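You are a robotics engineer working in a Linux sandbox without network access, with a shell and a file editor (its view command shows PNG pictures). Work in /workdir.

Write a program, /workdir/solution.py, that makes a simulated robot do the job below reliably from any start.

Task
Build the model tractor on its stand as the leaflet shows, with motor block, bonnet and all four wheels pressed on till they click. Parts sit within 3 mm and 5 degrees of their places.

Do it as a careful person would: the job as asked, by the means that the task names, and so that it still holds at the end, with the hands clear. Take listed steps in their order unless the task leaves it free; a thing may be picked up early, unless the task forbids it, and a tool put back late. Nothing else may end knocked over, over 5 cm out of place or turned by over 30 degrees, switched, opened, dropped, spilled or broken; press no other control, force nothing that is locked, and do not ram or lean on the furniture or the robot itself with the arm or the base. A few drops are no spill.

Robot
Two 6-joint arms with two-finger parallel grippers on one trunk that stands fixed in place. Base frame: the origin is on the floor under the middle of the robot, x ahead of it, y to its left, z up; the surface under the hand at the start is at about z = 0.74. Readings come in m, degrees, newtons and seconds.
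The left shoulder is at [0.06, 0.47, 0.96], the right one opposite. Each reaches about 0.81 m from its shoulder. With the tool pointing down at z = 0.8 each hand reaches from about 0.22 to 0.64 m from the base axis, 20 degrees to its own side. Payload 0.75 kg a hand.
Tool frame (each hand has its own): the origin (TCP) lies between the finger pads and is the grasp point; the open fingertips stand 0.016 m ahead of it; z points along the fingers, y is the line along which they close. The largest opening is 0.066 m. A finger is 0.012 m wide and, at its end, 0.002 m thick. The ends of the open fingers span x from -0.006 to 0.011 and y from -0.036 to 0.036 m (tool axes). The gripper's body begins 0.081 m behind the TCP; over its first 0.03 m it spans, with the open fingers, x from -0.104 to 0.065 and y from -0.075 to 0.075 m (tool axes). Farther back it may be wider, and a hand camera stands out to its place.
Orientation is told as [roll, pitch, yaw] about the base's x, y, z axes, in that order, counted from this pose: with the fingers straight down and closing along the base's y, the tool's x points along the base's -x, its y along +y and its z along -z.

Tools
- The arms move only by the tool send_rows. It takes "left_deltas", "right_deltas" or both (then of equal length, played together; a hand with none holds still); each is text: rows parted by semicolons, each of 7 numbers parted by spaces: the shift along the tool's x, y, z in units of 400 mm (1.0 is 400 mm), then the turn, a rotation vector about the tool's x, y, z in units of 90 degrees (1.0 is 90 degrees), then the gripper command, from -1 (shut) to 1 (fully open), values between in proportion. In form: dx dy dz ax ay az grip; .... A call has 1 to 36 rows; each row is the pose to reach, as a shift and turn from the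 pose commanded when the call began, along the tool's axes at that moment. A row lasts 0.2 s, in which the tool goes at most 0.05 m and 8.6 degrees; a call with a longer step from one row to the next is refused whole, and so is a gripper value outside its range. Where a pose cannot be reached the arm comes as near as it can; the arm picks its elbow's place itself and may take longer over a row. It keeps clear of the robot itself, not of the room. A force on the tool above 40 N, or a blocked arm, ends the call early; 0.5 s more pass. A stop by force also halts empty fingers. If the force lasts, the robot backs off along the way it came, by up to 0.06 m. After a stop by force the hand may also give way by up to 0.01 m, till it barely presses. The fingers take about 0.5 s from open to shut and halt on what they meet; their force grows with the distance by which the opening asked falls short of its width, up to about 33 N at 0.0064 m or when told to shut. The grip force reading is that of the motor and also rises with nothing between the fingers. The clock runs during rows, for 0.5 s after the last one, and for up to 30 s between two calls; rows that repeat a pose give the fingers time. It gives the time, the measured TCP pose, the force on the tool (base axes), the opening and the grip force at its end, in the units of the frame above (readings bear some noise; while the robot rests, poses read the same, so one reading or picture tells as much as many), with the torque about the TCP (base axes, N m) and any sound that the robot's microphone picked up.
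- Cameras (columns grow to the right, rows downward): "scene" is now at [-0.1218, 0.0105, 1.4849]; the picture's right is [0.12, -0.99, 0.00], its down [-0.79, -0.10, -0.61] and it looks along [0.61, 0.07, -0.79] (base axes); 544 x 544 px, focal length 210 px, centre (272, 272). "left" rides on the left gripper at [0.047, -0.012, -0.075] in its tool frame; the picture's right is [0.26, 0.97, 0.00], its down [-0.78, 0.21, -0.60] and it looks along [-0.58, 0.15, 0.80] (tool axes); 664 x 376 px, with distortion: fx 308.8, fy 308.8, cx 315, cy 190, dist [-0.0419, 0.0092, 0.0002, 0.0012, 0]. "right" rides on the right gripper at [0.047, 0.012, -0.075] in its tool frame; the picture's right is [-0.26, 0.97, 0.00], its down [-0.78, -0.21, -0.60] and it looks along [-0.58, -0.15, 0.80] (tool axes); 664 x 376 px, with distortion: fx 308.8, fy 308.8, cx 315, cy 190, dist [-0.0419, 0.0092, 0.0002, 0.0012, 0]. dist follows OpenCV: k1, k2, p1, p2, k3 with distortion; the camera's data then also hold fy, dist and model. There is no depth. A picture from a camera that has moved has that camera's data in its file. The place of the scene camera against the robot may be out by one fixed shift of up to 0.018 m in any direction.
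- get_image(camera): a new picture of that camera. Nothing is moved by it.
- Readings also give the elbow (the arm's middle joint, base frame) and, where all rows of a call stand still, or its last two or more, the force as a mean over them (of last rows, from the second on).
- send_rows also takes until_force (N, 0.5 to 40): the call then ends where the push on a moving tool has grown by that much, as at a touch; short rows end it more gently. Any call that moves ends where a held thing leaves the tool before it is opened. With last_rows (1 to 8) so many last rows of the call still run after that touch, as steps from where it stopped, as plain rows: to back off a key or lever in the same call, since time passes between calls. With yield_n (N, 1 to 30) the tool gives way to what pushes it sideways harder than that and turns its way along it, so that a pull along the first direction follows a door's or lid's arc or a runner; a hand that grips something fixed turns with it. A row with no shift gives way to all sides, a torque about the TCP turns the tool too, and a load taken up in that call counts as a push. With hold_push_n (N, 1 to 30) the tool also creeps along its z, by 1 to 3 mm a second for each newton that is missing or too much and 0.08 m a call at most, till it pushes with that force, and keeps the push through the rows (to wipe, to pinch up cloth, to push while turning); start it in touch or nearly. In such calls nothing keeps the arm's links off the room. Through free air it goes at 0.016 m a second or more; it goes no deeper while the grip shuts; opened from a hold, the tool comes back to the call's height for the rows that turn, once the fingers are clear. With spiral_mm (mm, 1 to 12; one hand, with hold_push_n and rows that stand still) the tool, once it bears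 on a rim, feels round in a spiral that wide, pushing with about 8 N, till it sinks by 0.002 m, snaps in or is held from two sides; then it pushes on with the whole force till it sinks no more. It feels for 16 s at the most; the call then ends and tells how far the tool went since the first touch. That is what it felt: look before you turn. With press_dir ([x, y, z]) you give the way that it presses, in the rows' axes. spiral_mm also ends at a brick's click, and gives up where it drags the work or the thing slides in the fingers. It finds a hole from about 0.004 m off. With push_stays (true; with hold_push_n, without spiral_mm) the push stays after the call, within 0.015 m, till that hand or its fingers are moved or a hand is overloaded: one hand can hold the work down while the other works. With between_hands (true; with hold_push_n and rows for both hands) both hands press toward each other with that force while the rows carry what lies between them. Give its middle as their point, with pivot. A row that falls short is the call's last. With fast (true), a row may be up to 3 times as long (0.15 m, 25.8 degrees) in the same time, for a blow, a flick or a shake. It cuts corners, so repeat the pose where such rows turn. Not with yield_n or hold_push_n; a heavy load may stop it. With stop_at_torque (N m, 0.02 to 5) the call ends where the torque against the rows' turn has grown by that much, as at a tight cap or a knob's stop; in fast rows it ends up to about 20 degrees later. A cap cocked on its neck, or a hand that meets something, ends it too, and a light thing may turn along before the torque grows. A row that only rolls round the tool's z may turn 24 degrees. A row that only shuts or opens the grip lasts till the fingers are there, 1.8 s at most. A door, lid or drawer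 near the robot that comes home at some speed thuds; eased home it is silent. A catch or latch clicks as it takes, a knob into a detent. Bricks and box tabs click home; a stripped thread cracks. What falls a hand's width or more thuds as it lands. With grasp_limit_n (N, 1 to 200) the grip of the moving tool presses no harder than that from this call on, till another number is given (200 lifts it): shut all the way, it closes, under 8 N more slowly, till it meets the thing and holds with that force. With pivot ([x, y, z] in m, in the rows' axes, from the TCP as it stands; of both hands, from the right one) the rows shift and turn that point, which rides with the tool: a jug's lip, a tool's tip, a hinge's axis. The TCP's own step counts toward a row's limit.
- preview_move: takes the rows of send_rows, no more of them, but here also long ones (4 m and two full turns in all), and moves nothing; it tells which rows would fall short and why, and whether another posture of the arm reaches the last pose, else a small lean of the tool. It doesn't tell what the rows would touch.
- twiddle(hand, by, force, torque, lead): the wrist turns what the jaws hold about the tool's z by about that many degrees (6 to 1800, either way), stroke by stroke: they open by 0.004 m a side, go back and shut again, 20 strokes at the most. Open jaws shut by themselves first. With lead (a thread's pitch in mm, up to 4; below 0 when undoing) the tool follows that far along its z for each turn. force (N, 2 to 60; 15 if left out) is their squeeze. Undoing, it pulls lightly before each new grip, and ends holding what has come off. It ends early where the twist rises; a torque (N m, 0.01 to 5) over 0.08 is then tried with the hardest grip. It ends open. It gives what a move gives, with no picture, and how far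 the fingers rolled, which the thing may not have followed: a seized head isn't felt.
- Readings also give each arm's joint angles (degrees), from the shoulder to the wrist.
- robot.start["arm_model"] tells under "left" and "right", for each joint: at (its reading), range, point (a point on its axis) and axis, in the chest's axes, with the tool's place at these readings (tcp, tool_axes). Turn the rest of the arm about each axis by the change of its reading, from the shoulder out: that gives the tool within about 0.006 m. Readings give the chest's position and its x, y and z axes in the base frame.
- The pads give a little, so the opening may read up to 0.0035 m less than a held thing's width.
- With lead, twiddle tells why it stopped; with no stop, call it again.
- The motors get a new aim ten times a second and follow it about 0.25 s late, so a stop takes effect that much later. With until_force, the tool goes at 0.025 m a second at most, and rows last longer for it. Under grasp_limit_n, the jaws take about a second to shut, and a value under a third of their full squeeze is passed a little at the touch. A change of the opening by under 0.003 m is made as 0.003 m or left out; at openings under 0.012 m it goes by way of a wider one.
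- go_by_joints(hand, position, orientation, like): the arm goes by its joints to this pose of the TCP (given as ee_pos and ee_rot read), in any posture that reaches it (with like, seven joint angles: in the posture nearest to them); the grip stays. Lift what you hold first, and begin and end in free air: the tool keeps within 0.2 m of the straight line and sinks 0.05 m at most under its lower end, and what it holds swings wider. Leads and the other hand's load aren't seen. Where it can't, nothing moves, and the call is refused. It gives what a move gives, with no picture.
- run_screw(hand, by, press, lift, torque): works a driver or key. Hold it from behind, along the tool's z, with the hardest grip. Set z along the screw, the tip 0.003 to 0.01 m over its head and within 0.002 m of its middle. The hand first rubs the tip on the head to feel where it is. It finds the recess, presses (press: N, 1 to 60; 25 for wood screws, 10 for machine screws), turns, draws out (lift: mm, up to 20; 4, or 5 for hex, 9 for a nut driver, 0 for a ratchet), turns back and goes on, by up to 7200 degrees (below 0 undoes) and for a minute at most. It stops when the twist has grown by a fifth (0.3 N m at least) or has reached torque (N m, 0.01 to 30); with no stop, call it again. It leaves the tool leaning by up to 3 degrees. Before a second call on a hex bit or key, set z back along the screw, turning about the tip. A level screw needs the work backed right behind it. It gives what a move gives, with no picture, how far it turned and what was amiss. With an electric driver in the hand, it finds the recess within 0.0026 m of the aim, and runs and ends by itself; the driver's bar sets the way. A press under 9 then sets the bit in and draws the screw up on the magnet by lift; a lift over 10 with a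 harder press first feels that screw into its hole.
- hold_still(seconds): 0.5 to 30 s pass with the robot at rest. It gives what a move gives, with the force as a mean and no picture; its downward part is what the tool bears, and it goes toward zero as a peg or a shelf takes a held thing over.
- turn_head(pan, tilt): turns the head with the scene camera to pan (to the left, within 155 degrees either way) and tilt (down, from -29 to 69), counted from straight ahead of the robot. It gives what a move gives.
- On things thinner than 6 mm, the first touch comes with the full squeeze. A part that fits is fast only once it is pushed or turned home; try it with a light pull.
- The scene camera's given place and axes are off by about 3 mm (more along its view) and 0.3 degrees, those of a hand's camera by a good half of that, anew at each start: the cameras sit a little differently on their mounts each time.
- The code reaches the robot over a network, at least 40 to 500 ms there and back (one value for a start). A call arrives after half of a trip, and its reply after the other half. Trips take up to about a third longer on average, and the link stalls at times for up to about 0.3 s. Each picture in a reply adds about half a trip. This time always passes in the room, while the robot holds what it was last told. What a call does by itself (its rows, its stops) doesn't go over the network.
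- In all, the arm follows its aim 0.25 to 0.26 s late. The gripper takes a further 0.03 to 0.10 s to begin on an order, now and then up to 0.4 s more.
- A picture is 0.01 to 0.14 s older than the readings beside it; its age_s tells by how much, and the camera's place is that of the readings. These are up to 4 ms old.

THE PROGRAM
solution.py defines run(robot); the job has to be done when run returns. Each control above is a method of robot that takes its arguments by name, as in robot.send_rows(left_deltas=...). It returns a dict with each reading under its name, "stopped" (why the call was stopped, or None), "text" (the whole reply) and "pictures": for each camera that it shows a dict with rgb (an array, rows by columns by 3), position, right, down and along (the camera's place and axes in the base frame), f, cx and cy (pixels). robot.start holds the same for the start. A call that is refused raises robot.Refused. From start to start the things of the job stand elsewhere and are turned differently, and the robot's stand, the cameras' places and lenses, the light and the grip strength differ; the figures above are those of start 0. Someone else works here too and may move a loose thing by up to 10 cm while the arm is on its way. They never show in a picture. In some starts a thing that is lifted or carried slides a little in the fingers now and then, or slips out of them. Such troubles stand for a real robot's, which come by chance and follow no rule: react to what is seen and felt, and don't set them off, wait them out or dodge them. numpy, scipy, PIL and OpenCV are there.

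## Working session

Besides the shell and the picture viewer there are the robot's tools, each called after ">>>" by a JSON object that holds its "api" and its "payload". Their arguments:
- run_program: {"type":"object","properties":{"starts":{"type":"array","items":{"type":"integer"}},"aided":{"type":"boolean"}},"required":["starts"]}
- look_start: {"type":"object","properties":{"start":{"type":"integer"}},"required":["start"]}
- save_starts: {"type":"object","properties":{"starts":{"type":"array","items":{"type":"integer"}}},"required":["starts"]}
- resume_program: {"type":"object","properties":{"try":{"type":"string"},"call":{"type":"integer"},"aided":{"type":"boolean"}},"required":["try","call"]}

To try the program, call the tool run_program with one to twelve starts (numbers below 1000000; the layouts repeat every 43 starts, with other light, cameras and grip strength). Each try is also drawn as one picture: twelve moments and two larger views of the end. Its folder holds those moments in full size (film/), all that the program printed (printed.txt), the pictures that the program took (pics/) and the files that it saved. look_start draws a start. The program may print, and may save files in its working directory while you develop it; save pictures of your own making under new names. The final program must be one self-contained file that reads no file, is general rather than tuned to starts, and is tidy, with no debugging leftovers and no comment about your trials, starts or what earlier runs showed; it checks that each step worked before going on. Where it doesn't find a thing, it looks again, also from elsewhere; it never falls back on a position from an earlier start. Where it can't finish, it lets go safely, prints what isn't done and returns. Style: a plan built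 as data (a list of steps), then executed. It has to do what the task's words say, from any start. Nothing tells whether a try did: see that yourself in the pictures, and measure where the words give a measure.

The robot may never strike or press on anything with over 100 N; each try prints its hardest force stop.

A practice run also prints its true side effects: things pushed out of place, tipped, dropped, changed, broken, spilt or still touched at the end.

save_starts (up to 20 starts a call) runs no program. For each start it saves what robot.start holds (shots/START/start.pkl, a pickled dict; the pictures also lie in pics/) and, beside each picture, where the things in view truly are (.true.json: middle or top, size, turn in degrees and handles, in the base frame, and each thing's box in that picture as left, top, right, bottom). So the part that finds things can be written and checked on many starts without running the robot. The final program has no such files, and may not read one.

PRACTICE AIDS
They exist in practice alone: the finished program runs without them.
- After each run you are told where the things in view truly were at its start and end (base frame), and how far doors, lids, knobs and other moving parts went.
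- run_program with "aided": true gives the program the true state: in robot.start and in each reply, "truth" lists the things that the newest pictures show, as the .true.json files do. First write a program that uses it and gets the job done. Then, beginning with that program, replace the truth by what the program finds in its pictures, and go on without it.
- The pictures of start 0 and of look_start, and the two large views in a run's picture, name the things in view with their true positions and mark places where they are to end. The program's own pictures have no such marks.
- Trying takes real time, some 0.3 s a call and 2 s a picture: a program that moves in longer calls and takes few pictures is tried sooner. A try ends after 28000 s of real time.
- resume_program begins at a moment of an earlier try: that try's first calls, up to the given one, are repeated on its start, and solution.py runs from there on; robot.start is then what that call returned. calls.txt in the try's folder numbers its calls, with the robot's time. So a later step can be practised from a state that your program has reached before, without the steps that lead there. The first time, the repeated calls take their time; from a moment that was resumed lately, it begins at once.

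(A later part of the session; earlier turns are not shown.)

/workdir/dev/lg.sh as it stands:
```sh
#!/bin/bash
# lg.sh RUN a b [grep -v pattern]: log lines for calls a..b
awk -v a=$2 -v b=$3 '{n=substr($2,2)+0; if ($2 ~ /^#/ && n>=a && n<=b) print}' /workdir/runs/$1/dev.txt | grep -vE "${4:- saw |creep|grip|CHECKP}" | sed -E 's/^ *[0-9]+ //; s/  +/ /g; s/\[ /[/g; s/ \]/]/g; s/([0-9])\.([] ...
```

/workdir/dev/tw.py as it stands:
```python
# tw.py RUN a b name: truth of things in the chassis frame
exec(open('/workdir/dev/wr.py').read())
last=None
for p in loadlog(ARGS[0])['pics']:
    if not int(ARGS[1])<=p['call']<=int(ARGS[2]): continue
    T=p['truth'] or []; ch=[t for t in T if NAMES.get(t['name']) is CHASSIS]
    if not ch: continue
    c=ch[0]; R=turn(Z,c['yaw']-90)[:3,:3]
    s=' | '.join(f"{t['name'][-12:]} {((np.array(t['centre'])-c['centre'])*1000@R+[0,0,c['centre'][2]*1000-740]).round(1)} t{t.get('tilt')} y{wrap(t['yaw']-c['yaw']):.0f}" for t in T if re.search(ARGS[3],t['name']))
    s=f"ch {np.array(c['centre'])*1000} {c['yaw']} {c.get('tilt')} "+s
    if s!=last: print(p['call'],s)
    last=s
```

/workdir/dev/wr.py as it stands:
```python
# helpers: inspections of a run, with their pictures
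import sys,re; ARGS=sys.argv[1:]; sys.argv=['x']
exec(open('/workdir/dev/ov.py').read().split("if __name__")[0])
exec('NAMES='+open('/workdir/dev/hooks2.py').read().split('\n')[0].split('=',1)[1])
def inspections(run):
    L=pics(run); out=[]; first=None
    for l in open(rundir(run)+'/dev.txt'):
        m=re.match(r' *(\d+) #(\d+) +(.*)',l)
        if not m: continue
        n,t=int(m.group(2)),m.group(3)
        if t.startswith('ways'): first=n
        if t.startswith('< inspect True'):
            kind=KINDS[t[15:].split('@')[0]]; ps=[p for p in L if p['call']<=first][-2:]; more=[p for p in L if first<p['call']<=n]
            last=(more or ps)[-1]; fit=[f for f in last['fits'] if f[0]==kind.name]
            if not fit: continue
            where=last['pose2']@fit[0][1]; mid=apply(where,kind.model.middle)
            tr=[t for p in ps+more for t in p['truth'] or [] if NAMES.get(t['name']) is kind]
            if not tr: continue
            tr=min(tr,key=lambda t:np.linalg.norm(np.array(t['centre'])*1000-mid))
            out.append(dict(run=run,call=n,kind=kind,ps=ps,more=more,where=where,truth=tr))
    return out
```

```bash
cd /workdir; python3 dev/tw.py 017_start54 470 600 'ballast' | cut -c1-100 | awk '$0~/t[0-9]/' | awk 'NR%2==1' | head -12; python3 dev/tw.py 017_start58 605 910 'ballast' | cut -c1-100 | awk 'NR%3==1' | head -22; dev/lg.sh 017_start58 604 910 ' saw |creep|grip|CHECKP|brace|route|refind|f.watch|f.witness|>>|feel_r|< stop|< pick b' 190 | head -50
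```

```text
471 ch [344. -37. 784.] -77.0 0 ront ballast [-156.1  -89.2    9. ] t90 y65
483 ch [344. -37. 784.] -77.0 0 ront ballast [88.5  1.1 98. ] t85 y-1
495 ch [344. -37. 784.] -77.0 0 ront ballast [ 89.5   0.9 100. ] t88 y-1
507 ch [344. -37. 784.] -77.0 0 ront ballast [91.2 -0.5 98. ] t91 y2
519 ch [344. -37. 784.] -77.0 0 ront ballast [89.  -1.1 97. ] t90 y0
538 ch [344. -37. 784.] -77.0 0 ront ballast [ -69.6 -172.8   18. ] t90 y-13
558 ch [344. -37. 784.] -77.0 0 ront ballast [-146.9 -289.4   44. ] t2 y87
580 ch [344. -37. 784.] -77.0 0 ront ballast [-152.7 -288.    47. ] t0 y87
591 ch [344. -37. 784.] -77.0 0 ront ballast [ -71.4 -171.3   18. ] t90 y-172
606 ch [352. -12. 784.] 90.0 0 ront ballast [ 92. 149.   9.] t90 y100
631 ch [352. -12. 784.] 90.0 0 ront ballast [ 91.   6. 100.] t95 y179
645 ch [352. -12. 784.] 90.0 0 ront ballast [82.  2. 98.] t94 y-179
669 ch [352. -12. 784.] 90.0 0 ront ballast [ -1. 208.  44.] t91 y1
697 ch [352. -12. 784.] 90.0 0 ront ballast [ 46. 274.  42.] t1 y-120
721 ch [352. -12. 784.] 90.0 0 ront ballast [ 47. 278.  44.] t93 y-120
745 ch [352. -12. 784.] 90.0 0 ront ballast [  0. 209.  41.] t1 y-160
769 ch [352. -12. 784.] 90.0 0 ront ballast [ 47. 275.  43.] t91 y60
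793 ch [352. -12. 784.] 90.0 0 ront ballast [  1. 209.  40.] t2 y20
817 ch [352. -12. 784.] 90.0 0 ront ballast [ 46. 275.  42.] t88 y-120
846 ch [352. -12. 784.] 90.0 0 ront ballast [  0. 209.  40.] t1 y-160
870 ch [352. -12. 784.] 90.0 0 ront ballast [ -4. 209.  42.] t1 y-179
894 ch [352. -12. 784.] 90.0 0 ront ballast [ 87.  -4. 101.] t1 y-180
#608 ways 3826/0.59 3574/0.59 2950/0.52 1695/0.49
#612 < inspect True ballast@[449 135 749] tilt3 yaw100 TRUE[-5 2 0] tilt90 yaw100
#612 < pick Hold(49 left w34 tcp[450 130 763] z[0.03 -0.21 -0.98] x[-0.2 1 -0.2] inpart z[0.3 -0 -1] y[0 1 0] p[4 0 23])
#618 < pick ballast@[449 134 748] tilt5 yaw98
#620 FITTING ballast left z [0.24 -0.01 -0.97] x [-1 0 -0.2]
#627 f.push 5 [2.1 -1.5 6.9] r[-0.5 -0.9 0.3] F [-10 13 -0] 
#629 f.engage False [-3.2 -8 5.3] r[0.6 -0.1 -0.3] F [9 -10 5] 
#639 f.push 5 [1.8 -2.2 6.6] r[-0.2 0.1 -0] F [-2 4 4] 
#641 f.engage False [4.9 -2.2 6.8] r[-0.6 0.7 0.9] F [-0 -1 2] 
#643 NOT SEEN left chassis
#651 f.push 5 [0 -0.9 8] r[-0 -0.1 0.2] F [0 0 8] 
#653 f.engage False [-2.7 -10 7] r[-1.3 0.1 3.6] F [-0 -1 6] 
#663 f.push 5 [-2.3 2.7 6.2] r[0.2 0.2 0] F [-3 6 2] 
#665 f.engage False [-7.3 6.5 6.4] r[1.1 0.8 -1.3] F [-8 11 1] 
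#674 < put ballast@[355 196 757] tilt0 yaw0
#674 TROUBLE fit the ballast: the ballast does not go on
#683 ways 3348/0.56 2670/0.46 2064/0.45 1401/0.41
#687 < inspect True ballast@[358 195 758] tilt86 yaw-2 TRUE[-5 2 -0] tilt90 yaw0
#687 < pick Hold(133 left w34 tcp[346 195 773] z[0.66 0.01 -0.75] x[-0.8 -0 -0.7] inpart z[-0.7 0 -0.7] y[0 1 -0] p[14 -0 20])
#693 < pick ballast@[358 194 758] tilt87 yaw-1
#702 < put ballast@[404 263 757] tilt0 yaw-120
#707 ways 3841/0.52 2968/0.49 2768/0.45 1808/0.44
#711 < inspect True ballast@[404 262 758] tilt87 yaw48 TRUE[-5 2 -0] tilt0 yaw-120
#711 < pick Hold(131 left w34 tcp[410 272 773] z[-0.33 -0.59 -0.74] x[0.4 0.6 -0.7] inpart z[0.7 -0 -0.7] y[-0 -1 -0] p[-14 0 20])
#717 < pick ballast@[404 260 758] tilt87 yaw60
#726 < put ballast@[403 261 755] tilt0 yaw60
#731 ways 3681/0.50 3300/0.47 2822/0.43 1599/0.41
#735 < inspect True ballast@[403 260 758] tilt87 yaw72 TRUE[-5 3 -0] tilt90 yaw-120
#735 < pick Hold(130 left w34 tcp[395 247 769] z[0.34 0.57 -0.75] x[0.4 0.7 0.7] inpart z[0.7 -0 -0.7] y[0 1 0] p[-9 0 25])
#741 < pick ballast@[403 260 758] tilt87 yaw69
#750 < put ballast@[355 195 758] tilt0 yaw20
#755 ways 3530/0.57 2645/0.46 2472/0.53 2081/0.45
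#759 < inspect True ballast@[357 195 758] tilt87 yaw12 TRUE[-5 2 -0] tilt0 yaw-160
#759 < pick Hold(153 left w34 tcp[347 191 773] z[0.63 0.22 -0.75] x[-0.7 -0.2 -0.7] inpart z[0.7 -0 -0.7] y[-0 -1 -0] p[-14 0 20])
#765 < pick ballast@[358 194 758] tilt88 yaw13
#774 < put ballast@[405 261 757] tilt0 yaw-120
#779 ways 3728/0.51 3236/0.48 2829/0.44 1683/0.41
#783 < inspect True ballast@[406 260 758] tilt87 yaw-110 TRUE[-5 2 -0] tilt90 yaw60
#783 < pick Hold(130 left w34 tcp[398 247 768] z[0.35 0.57 -0.74] x[0.4 0.6 0.7] inpart z[0.7 -0 -0.7] y[0 1 0] p[-9 0 25])
#789 < pick ballast@[406 260 758] tilt87 yaw-114
#798 < put ballast@[355 195 758] tilt0 yaw-160
#803 ways 3477/0.56 2557/0.45 2351/0.52 1461/0.45
#807 < inspect True ballast@[358 195 758] tilt87 yaw-171 TRUE[-5 2 -0] tilt0 yaw20
#807 < pick Hold(152 left w34 tcp[347 191 773] z[0.62 0.23 -0.74] x[-0.7 -0.2 -0.7] inpart z[0.7 -0 -0.7] y[0 -1 -0] p[-14 0 20])
#813 < pick ballast@[359 193 758] tilt88 yaw-163
#822 < put ballast@[403 261 757] tilt0 yaw60
#832 ways 3603/0.51 3126/0.49 2330/0.47 1665/0.44
#836 < inspect True ballast@[404 260 758] tilt87 yaw74 TRUE[-6 2 -0] tilt90 yaw-121
#836 < pick Hold(131 left w34 tcp[395 247 769] z[0.36 0.56 -0.74] x[0.4 0.6 0.7] inpart z[0.7 0 -0.7] y[0 1 -0] p[-9 -0 25])
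#842 < pick ballast@[403 260 758] tilt87 yaw72
```

```bash
cd /workdir; export OMP_NUM_THREADS=1; cat dev/wb.py; dev/lg.sh 017_start54 464 483 ' saw |creep|grip|CHECKP|brace|route|refind' 150 | head -6;  python3 dev/wb.py ballast 017_start54 016_start0 017_start44 017_start60
```

```text
exec(open('/workdir/dev/wr.py').read())
tiles=[]
for run in ARGS[1:]:
    for i in inspections(run):
        if i['kind'].name!=ARGS[0]: continue
        for p in i['ps']+i['more']:
            P=mk(p); c=P.pixels_of(apply(i['where'],i['kind'].model.middle)).astype(int); h=45
            P.rgb=P.rgb.copy()
            if unit(apply(inverse(i["where"]),P.pose[:3,3]))[2]<-.2:
                for s in i["kind"].sockets: u,v=P.pixels_of(apply(i["where"],s)).round().astype(int); P.rgb[v,u]=(255,0,0)
            im=cv2.getRectSubPix(P.rgb.clip(0,255).astype(np.uint8),(2*h,2*h),(float(c[0]),float(c[1])))
            im=cv2.resize(im,(300,300),interpolation=cv2.INTER_CUBIC); cv2.putText(im,f"{run[1:3]}{run[9:]} {p['call']} t{i['truth'].get('tilt')}",(3,14),0,.5,(255,0,0),1); tiles.append(im)
tiles=tiles[:20]
while len(tiles)%5: tiles.append(tiles[0]*0)
from PIL import Image
Image.fromarray(np.vstack([np.hstack(tiles[i:i+5]) for i in range(0,len(tiles),5)])).save('/workdir/v/m.png')
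#469 ===== 12 fit the ballast
#473 ways 2932/0.41 2492/0.37 2279/0.34 1278/0.33
#473 < inspect True ballast@[478 82 749] tilt1 yaw77 TRUE[-2 3 0] tilt90 yaw-102
#473 < pick Hold(12 left w34 tcp[480 88 761] z[-0.08 -0.27 -0.96] x[-0.2 -0.9 0.3] inpart z[0.3 -0 -1] y[-0 -1 -0] p[-6 0 21])
#479 < pick ballast@[479 83 748] tilt1 yaw78
#481 FITTING ballast left z [-0.33 -0.06 -0.94] x [-0.9 -0.2 0.3]
```

View /workdir/v/m.png

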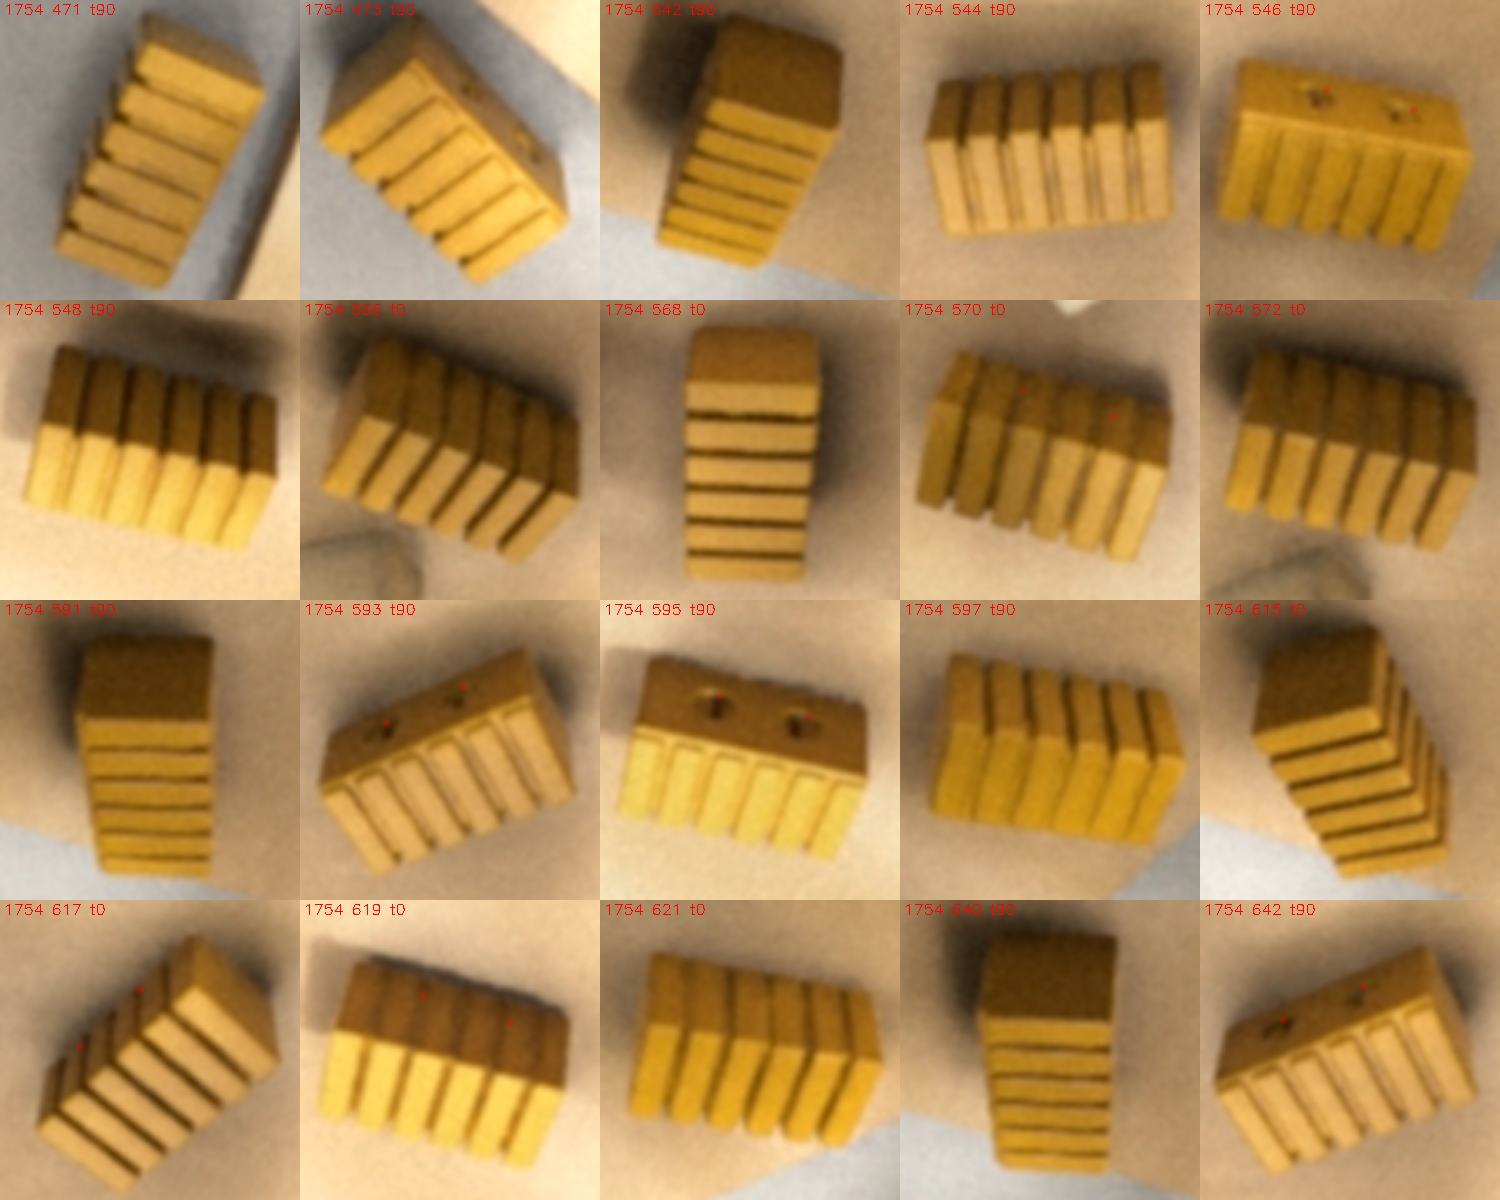

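```bash
cd /workdir; wc -l src/*.py; cat src/k_build.py src/l_plan.py
```

```text
   112 src/a_geom.py
   169 src/b_solids.py
    26 src/c0_colours.py
   147 src/c1_models.py
   266 src/d_vision.py
   380 src/e_arms.py
   188 src/f_kit.py
    81 src/g_space.py
   202 src/h_search.py
   149 src/h_ways.py
   320 src/i_skills.py
   134 src/j_handle.py
   414 src/k_build.py
    51 src/l_plan.py
  2639 total


# ---------------------------------------------------------------- building


class Fitting:
    """A held part at its place on the tractor. Heights count from that place, out along the pegs."""

    def __init__(self, bench, part, place):
        self.bench, self.rig, self.part, self.place = bench, bench.rig, part, place
        self.arm, self.helper = part.parent, bench.rig.other(part.parent)
        self.tip, self.clicks_before, self.braced = part.kind.travel, bench.rig.clicks, False

    @property
    def where(self):
        return self.bench.chassis.pose @ self.place

    @property
    def way(self):
        return self.where[:3, 2]

    @property
    def offset(self):
        return inverse(self.where) @ self.part.pose

    @property
    def height(self):
        return self.offset[2, 3]

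    @property
    def clicked(self):
        return self.rig.clicks > self.clicks_before

    def tool_at(self, height, aside=0.0):
        return self.where @ shift(*Z * height + aside) @ inverse(self.part.local)

    def watch(self):
        """Measures the part and the chassis from the hand that holds it. True if the chassis was seen."""
        picture = self.rig.picture(self.arm)
        self.bench.watch_load(self.arm, picture)
        return self.bench.watch_chassis(self.arm, picture, self.part)

    def witness(self):
        """Measures both from the other hand; it looks at a wheel's inner face."""
        bench, point = self.bench, self.where[:3, 3] + self.way * 15
        azimuth = wrap(heading(swing(X, self.way)) - bearing(self.helper, point)) if self.part.kind in WHEELS else 0.0
        seen = False
        with suppress(Trouble):
            picture = bench.look(self.helper, point, 190, azimuth=azimuth, lean=27)
            self.part.loosen(spread(0.7, 0.7), self.part.level)
            seen = (bench.watch_chassis(self.helper, picture, self.part)
                    and bench.measure(self.helper, picture, self.part, others=[bench.chassis]))
        bench.park(self.helper)
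        return seen

    def push(self, newtons, radius=0.0):
        """Pushes along the pegs, circling meanwhile round the present spot."""
        steps = circle(radius * np.linspace(0.3, 1.7, 17).clip(0, 1), 17, 2) @ self.where[:3, :3].T if radius else []
        self.bench.lean_on(self.arm, -self.way * newtons, self.part.local[:3, 3], steps)

    def engage(self):
        """Lowers the part from just over the pegs and, if it lands on them, feels round. True if it has gone on."""
        for clearance in (18, 11, 4):
            self.bench.creep(self.arm, self.tool_at(self.tip + clearance))
        self.bench.move(self.arm, [self.tool_at(self.tip - 0.5)], 3.0)
        self.push(5)
        if self.height > self.tip - 3.5:
            self.bench.feel_round(self.arm, -self.way, self.part.local[:3, 3])
            if self.braced:
                self.bear_down()
        self.bench.chassis.loosen(spread((1, 1, 0), (0, 0, 0.5)), self.bench.chassis.pose)
        return self.height <= self.tip - 3 and np.linalg.norm(self.offset[:2, 3]) < 6

    def slide_on(self):
        """True if the part has gone all the way down, or as far as its catch."""
        for newtons, radius in ((4, 0.0), (6, 1.5), (8, 2.5)):
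            if not self.clicked and (newtons < 5 or self.height > 2.5):
                self.push(newtons, radius)
        self.relax()
        self.watch()
        return self.clicked or (self.height < (4.5 if self.part.kind.clicks else 2.5) and np.linalg.norm(self.offset[:2, 3]) < 4)

    def relax(self):
        self.bench.move(self.arm, [self.arm.pose], 4.0)

    def brace_poses(self):
        """Where the other hand's shut fingertips can hold the stand's plate down, across from a wheel; the best first."""
        chassis, (x, y) = self.bench.chassis, self.place[:2, 3]
        tools, costs = [], []
        for along in (0, 25, -25, 50, -50, 75, -75):
            spot = apply(chassis.pose, (np.clip(x + along, -92, 92), -np.sign(y) * 52, 8))
            for turned in itertools.product(range(0, 360, 30), (0, 15, 30, 45), range(0, 360, 45)):
                tools.append(shift(*spot) @ pointing(*turned) @ shift(*-FINGERTIP))
                costs.append(0.3 * abs(along) + max(0, self.bench.ground.front + 10 - spot[0]))
        costs, space = costs + strain(self.helper, np.array(tools), 0.01), self.bench.space(None, self.arm)
        for index in np.argsort(costs)[:np.isfinite(costs).sum()]:
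            lifted = moved(tools[index], Z * 10)
            if all(space.room(hand_model(0), lifted @ shift(z=-back)) > 7 for back in (0, 30, 70)):
                yield tools[index]

    def bear_down(self):
        helper = self.helper
        self.rig.resync(helper)
        self.bench.drive(helper, [helper.orders_for([helper.joints])[-1] + helper.sag(self.way * 4 - Z * 18, FINGERTIP)], 6.0)

    @contextmanager
    def stand_held(self):
        """A wheel is pressed on from the side, so meanwhile the other hand keeps the stand from sliding."""
        bench, helper = self.bench, self.helper
        self.rig.grip(helper, 0)
        for tool in itertools.islice(self.brace_poses(), 0, 40, 5):
            near = moved(tool, Z * 12) @ shift(z=-16)
            if bench.route(helper, near)[1] < 5:
                break
        else:
            yield
            return
        bench.travel(helper, near)
        bench.creep(helper, moved(tool, Z * 10))
        bench.move(helper, [moved(tool, -Z * 2)], 4.0)
        self.bear_down()
        self.braced = True
        try:
            bench.chassis.loosen(spread((1, 1, 0), (0, 0, 0.5)), bench.chassis.pose)
            self.watch()
            yield
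        finally:
            self.braced = False
            bench.move(helper, [helper.pose, moved(tool, Z * 10), near], 8.0)

    def press_home(self):
        """Pushes harder and harder till the part clicks."""
        start = self.height
        for newtons in (9, 12, 15, 18, 21, 24, 27):
            if not self.clicked and self.height > start - 6:
                self.push(newtons)
        self.relax()
        return self.clicked

    def draw_back(self):
        """Takes the part straight off the pegs."""
        self.bench.move(self.arm, [moved(self.arm.pose, self.way * max(0, self.tip + 20 - self.height))], 5.0)
        self.rig.resync(self.arm)
        self.arm.anchor()

    def attempt(self):
        """True if the part has been put on; otherwise it is over the pegs again. Wheels are pressed home later."""
        with self.stand_held() if self.part.kind in WHEELS else nullcontext():
            done = self.engage() and self.slide_on() and (self.part.kind not in PRESSED_AT_ONCE or self.press_home())
            if not done and not self.clicked:
                self.draw_back()
        return done or self.clicked

    def carry_out(self):
        self.bench.park(self.helper)
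        self.bench.travel(self.arm, self.tool_at(self.tip + 25))
        for attempt in range(4):
            seen = self.watch()
            if attempt or not seen or self.part.kind is REAR_WHEEL:
                seen = self.witness() or seen
            if not seen:
                self.bench.refind_chassis([self.helper], park=False)
                self.bench.park(self.helper)
                self.watch()
            if self.attempt():
                return
        raise Trouble(f'the {self.part.kind.name} does not go on')


class Squeeze:
    """Both hands press a pair of wheels home, with shut fingertips on the hubs. Their pushes cancel, so the stand stays."""

    def __init__(self, bench, wheels):
        self.bench, self.rig, self.wheels = bench, bench.rig, wheels

    def bearing_on(self, arm, wheel):
        """How an arm can best bear on a wheel's hub: the cost, the tool's pose on the chassis and the point of the touch."""
        chassis, space = self.bench.chassis.pose, self.bench.space(None)
        hub, out = apply(chassis @ wheel.place, Z * (2 * wheel.model.middle[2] + 1)), (chassis @ wheel.place)[:3, 2]
        ways = np.array(list(itertools.product(range(-45, 46, 15), (30, 40, 50, 60), range(0, 360, 45))))
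        turns = [pointing(heading(swing(X, -out)) + aside, lean, roll) for aside, lean, roll in ways]
        points = [FINGERTIP + X * np.clip(-15 * out @ turned[:3, 0], -5, 5) for turned in turns]
        tools = np.array([shift(*hub) @ turned @ shift(*-point) for turned, point in zip(turns, points)])
        costs = strain(arm, tools, 0) + 0.4 * abs(ways[:, 0]) + abs(ways[:, 1] - 48) + 5 * abs(np.sin(np.radians(ways[:, 2])))
        for index in np.argsort(costs)[:np.isfinite(costs).sum()]:
            if all(space.room(hand_model(0), moved(tools[index], out * mm) @ shift(z=-back)) > least
                   for mm, back, least in ((5, 0, 3), (14, 0, 8), (22, 20, 8))):
                return costs[index], inverse(chassis) @ tools[index], points[index]
        return np.inf, None, None

    def touch(self, arm, wheel, tool):
        """Brings the fingertips onto the hub."""
        def tool_at(mm):
            return self.bench.chassis.pose @ moved(tool, wheel.place[:3, 2] * mm)

        self.rig.grip(arm, 0)
        self.bench.travel(arm, tool_at(22) @ shift(z=-12))
        self.bench.watch_chassis(arm, self.rig.picture(arm))
        for mm in (15, 7):
            self.bench.creep(arm, tool_at(mm))
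        self.bench.move(arm, [tool_at(-3)], 4.0)

    def press(self, pushes):
        """Pushes harder and harder till both wheels have clicked. pushes: for each arm its way and its point."""
        rests = {arm: arm.orders_for([arm.joints])[-1] for arm in pushes}
        sags = {arm: arm.sag(*push) for arm, push in pushes.items()}
        for newtons in range(6, 31, 3):
            before = self.rig.clicks
            stopped = self.rig.command_together({arm: rests[arm] + newtons * sags[arm] for arm in pushes})
            for wheel in [wheel for wheel in self.wheels if not wheel.caught][:self.rig.clicks - before]:
                wheel.caught = True
            if stopped or all(wheel.caught for wheel in self.wheels):
                break
        self.rig.command_together({arm: rests[arm] - 4 * sags[arm] for arm in pushes})

    def carry_out(self):
        bench = self.bench
        options = [[(arm, wheel, *self.bearing_on(arm, wheel)) for arm, wheel in zip(bench.arms, wheels)]
                   for wheels in itertools.permutations(self.wheels)]
        sides = min(options, key=lambda sides: sum(side[2] for side in sides))
        if any(tool is None for _, _, _, tool, _ in sides):
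            raise Trouble('the hands cannot reach both hubs')
        for arm, wheel, _, tool, _ in sides:
            self.touch(arm, wheel, tool)
        outs = {arm: (bench.chassis.pose @ wheel.place)[:3, 2] for arm, wheel, *_ in sides}
        self.press({arm: (-outs[arm], point) for arm, *_, point in sides})
        for arm, out in outs.items():
            bench.move(arm, [moved(arm.pose, out * 20) @ shift(z=-12)], 8.0)


class Builder(Handler):
    """The steps of the job."""

    def take_stock(self):
        for arm in self.arms:
            self.calibrate(arm)
        pictures = self.overview()
        for picture in pictures:
            self.ground.add(picture)
        self.floor, self.far = self.ground.heights(), self.ground.front + 385
        self.survey(pictures)

    @staticmethod
    def beyond_plate(where, points):
        """How far points of the table lie outside the plate of a stand at this pose."""
        return (abs((points - where[:2, 3]) @ where[:2, :2]) - (105, 62)).max(-1)

    def stand_goal(self):
        """Where the stand should be: clear of the boards and the table's edge, with the awkward places in a hand's reach
        and the middle of the tractor in that of both."""
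        stand, nearest = self.chassis, max(342.0, self.ground.front + 72)
        obstacles = np.vstack([CELLS[self.ground.boards], self.space(stand).points[:, :2]])
        awkward = [[shift(90, 0, 80) @ pointing(0, 8, roll) for roll in (0, 180)],
                   *([shift(-61, 27 * side, 90) @ pointing(90 * side, 15) @ shift(*-FINGERTIP)] for side in SIDES)]
        middle = np.array([shift(25, 0, 130) @ pointing(0, lean, roll) for lean in (-15, 0, 15) for roll in (0, 180)])

        def clearance(where):
            return self.beyond_plate(where, obstacles).min(initial=20)

        def cost(step):
            where = moved(stand.pose, step)
            spares = [max(arm.spare(where @ np.array(tools)).max() for arm in self.arms) for tools in awkward]
            room = min(clearance(moved(stand.pose, step * share)) for share in (0.25, 0.5, 0.75, 1))
            return (sum(1.5 * max(0, 17 - spare) for spare in spares) + 0.3 * max(0, self.ground.front + 85 - where[0, 3])
                    + sum(np.clip(12 - arm.spare(where @ middle).max(), 0, 25) for arm in self.arms)
                    + 0.2 * abs(where[0, 3] - 352) + 0.15 * abs(where[1, 3]) + 0.05 * abs(step[1])
                    + 3 * max(0, min(6, clearance(stand.pose)) - room) + 10 * step.any())

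        steps = itertools.product(np.minimum(0, nearest + np.arange(0, 25, 6) - stand.pose[0, 3]), range(-80, 81, 10), [0])
        return moved(stand.pose, min(np.array([(0, 0, 0), *steps]), key=cost))

    def draw_stand(self):
        """Slides the stand over the table to where the hands can work on all of the tractor."""
        stand, goal = self.chassis, self.stand_goal()
        step = (goal - stand.pose)[:3, 3]
        if not step.any():
            return
        planner = self.planner(stand, goal)
        hold = planner.first_pick(stand.pose)
        if hold.arm is None:
            raise Trouble('there is no way to take hold of the stand')
        arm, newtons = hold.arm, 6.0
        self.ground.clear(self.beyond_plate(stand.pose, CELLS) < 8)
        self.pick(stand, hold)
        for _ in range(30):
            left = (goal - stand.pose)[:3, 3] @ unit(step)
            if left < 10:
                break
            aim = moved(goal @ inverse(stand.local), -unit(step) * max(0.4 * left, left - 22))
            self.drive(arm, [arm.orders_for([arm.angles(aim)])[-1] + arm.sag(unit(step) * newtons + Z * 4, FINGERTIP)], 8.0)
            newtons = np.clip(newtons + 0.25 * (aim - arm.pose)[:3, 3] @ unit(step), 0, 18)
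        self.move(arm, [arm.pose], 14.0)
        self.let_go(arm, stand)
        self.refind_chassis(self.arms)
        if apart(stand.pose, goal)[0] > 30:
            raise Trouble('the stand did not follow the hand')

    def watch_chassis(self, arm, picture, *in_front):
        self.chassis.loosen(spread((0.2, 0.2, 0), (0, 0, 0.1)), self.chassis.pose)
        return self.measure(arm, picture.without(in_front), self.chassis, spans=(10, 6, 4, 3, 2, 2))

    def mount(self, part, place):
        """Notes that a part is on its place, or with None that it is not."""
        part.place = place
        fitted = [solid.at(part.place) for part in self.parts if part.place is not None for solid in part.model.solids]
        self.chassis.model = Model(CHASSIS.model.solids + fitted)

    def pictures_of(self, point, arm):
        """Pictures of a point on the tractor, one after the other, at first from where this hand is."""
        if arm:
            yield arm, self.rig.picture(arm)
        nearer = self.nearer_arm(point)
        for arm, roll in ((nearer, 0), (self.rig.other(nearer), 0), (nearer, 90 * nearer.side)):
            self.park(self.rig.other(arm))
            yield arm, self.look(arm, point, 165, lean=12, roll=roll)

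    def sits(self, part, place, arm=None):
        """Whether pictures show a part on its place. If not, the part is left with the pose that they show."""
        shifts = [shift(z=4), shift(z=8)] + [turn(Z, 180)] * (part.kind.turns == 1)
        astray, slack = 0, 6.0 if part.kind in WHEELS else 2.5
        for arm, picture in self.pictures_of(apply(self.chassis.pose @ place, part.model.middle), arm):
            where = self.chassis.pose @ place
            part.restart(self.chassis, place, spread((0.5, 0.5, 1.5), 1.5), where)
            if self.watch_chassis(arm, picture, part) and self.measure(
                    arm, picture, part, [where @ step for step in shifts], least=0.2, others=[self.chassis]):
                offset = inverse(place) @ part.local
                if (np.linalg.norm(offset[:3, 3]) < slack and angle(offset[:3, 2], Z) < 2 * slack
                        and part.kind.alike(offset, np.eye(4), 30)):
                    return True
                astray += 1
                if astray == 2:
                    return False
        part.hand_to(None)
        return False

    def put_on(self, part, place):
        """Puts a loose part on its place, and gives that place as the part has been turned."""
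        hold = self.fetch(part, place)
        place = inverse(self.chassis.pose) @ hold.where
        fitting = Fitting(self, part, place)
        try:
            fitting.carry_out()
        except Trouble:
            if part.parent is hold.arm:
                part.shunned.append(hold.grasp)
            if part.parent is hold.arm or np.linalg.norm((part.pose - hold.where)[:2, 3]) > 15:
                raise
        part.caught = fitting.clicked
        self.let_go(hold.arm, part)
        if not part.caught and (not self.sits(part, place, hold.arm) or part.kind in PRESSED_AT_ONCE):
            raise Trouble(f'the {part.kind.name} does not sit on its place')
        return place

    def fit(self, kind, place):
        """Takes the nearest loose part of this kind and puts it on its place."""
        part = min((part for part in self.parts if part.kind is kind and part.place is None),
                   key=lambda part: np.linalg.norm(part.middle - apply(self.chassis.pose, place[:3, 3])))
        try:
            self.mount(part, self.put_on(part, place))
        except Trouble:
            part.failures += 1
            with suppress(Trouble):
                if part.parent in self.arms:
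                    self.set_aside(part, self.planner(part, self.chassis.pose @ place))
            raise

    def press_wheels(self, kind):
        """Presses the pair of wheels of this kind home."""
        wheels = [part for part in self.parts if part.kind is kind]
        if not all(wheel.caught for wheel in wheels):
            Squeeze(self, wheels).carry_out()
            self.refind_chassis(self.arms[:1])
        if not all(wheel.caught for wheel in wheels):
            raise Trouble('not both wheels have clicked')

    def check_all(self):
        """Looks once more at each part that is not held by a catch, and puts it back if it has come off."""
        for part in self.parts:
            place = part.place
            if not part.kind.clicks:
                self.mount(part, None)
                if self.sits(part, place):
                    self.mount(part, place)
                else:
                    self.fit(part.kind, place)

    def recover(self):
        """Frees the hands after trouble, and makes sure of the chassis."""
        for arm in self.arms:
            part = self.load(arm)
            if part is self.chassis:
                self.let_go(arm, part)
            elif part:
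                self.put(part, part.source)
            self.back_off(arm)
        if self.chassis.found:
            self.refind_chassis([self.nearer_arm(self.chassis.middle)])

    def carry_out(self, step):
        """True if the step was done, in however many attempts."""
        for _ in range(ATTEMPTS):
            try:
                step.action(self, *step.details)
                return True
            except Trouble as trouble:
                print(f'{step.name}: {trouble}')
                with suppress(Trouble):
                    self.recover()
        return False

    def withdraw(self):
        for arm in self.arms:
            with suppress(Trouble):
                self.park(arm)


# ---------------------------------------------------------------- the plan

ATTEMPTS = 5


@dataclass
class Step:
    name: str
    action: callable
    details: tuple = ()


def fit(kind, place, side=''):
    """The step that puts one part on its place, which is given in the tractor's axes."""
    return Step(f'fit the {side}{kind.name}', Builder.fit, (kind, place))


ON_DASH, ON_BONNET = shift(-20.0, 0, 80.2), shift(32.4, 0, 96.0)

PLAN = [
    Step('find the chassis and the parts', Builder.take_stock),
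    Step('draw the stand within reach', Builder.draw_stand),
    fit(MOTOR, shift(23.0, 0, 66.0)),
    fit(GRILLE, shift(64.3, 0, 66.0)),
    fit(DASH, ON_DASH),
    fit(BONNET, ON_BONNET),
    fit(REAR_WHEEL, shift(-61.0, 38.0, 66.0) @ turn(X, -90), 'left '),
    fit(REAR_WHEEL, shift(-61.0, -38.0, 66.0) @ turn(X, 90), 'right '),
    Step('press the rear wheels home', Builder.press_wheels, (REAR_WHEEL,)),
    fit(FRONT_WHEEL, shift(58.3, 36.0, 48.0) @ turn(X, -90), 'left '),
    fit(FRONT_WHEEL, shift(58.3, -36.0, 48.0) @ turn(X, 90), 'right '),
    Step('press the front wheels home', Builder.press_wheels, (FRONT_WHEEL,)),
    fit(BALLAST, shift(87.7, 0, 56.0)),
    fit(SEAT, shift(-60.6, 0, 80.2)),
    fit(MUDGUARD, shift(-61.0, 24.5, 80.2), 'left '),
    fit(MUDGUARD, shift(-61.0, -24.5, 80.2) @ turn(Z, 180), 'right '),
    fit(ROLL_BAR, shift(-86.3, 0, 80.2)),
    fit(STEERING_WHEEL, ON_DASH @ COLUMN),
    fit(AIR_CLEANER, ON_BONNET @ shift(-15.8, -4.8, 14)),
    fit(EXHAUST, ON_BONNET @ shift(18.7, 4.8, 14)),
    Step('check the whole tractor', Builder.check_all),
]


def run(robot):
    builder = Builder(robot, [step.details[0] for step in PLAN if step.action is Builder.fit])
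    undone = list(itertools.dropwhile(builder.carry_out, PLAN))
    builder.withdraw()
    print('Not done: ' + ', '.join(step.name for step in undone) if undone else 'The tractor is built.')
```

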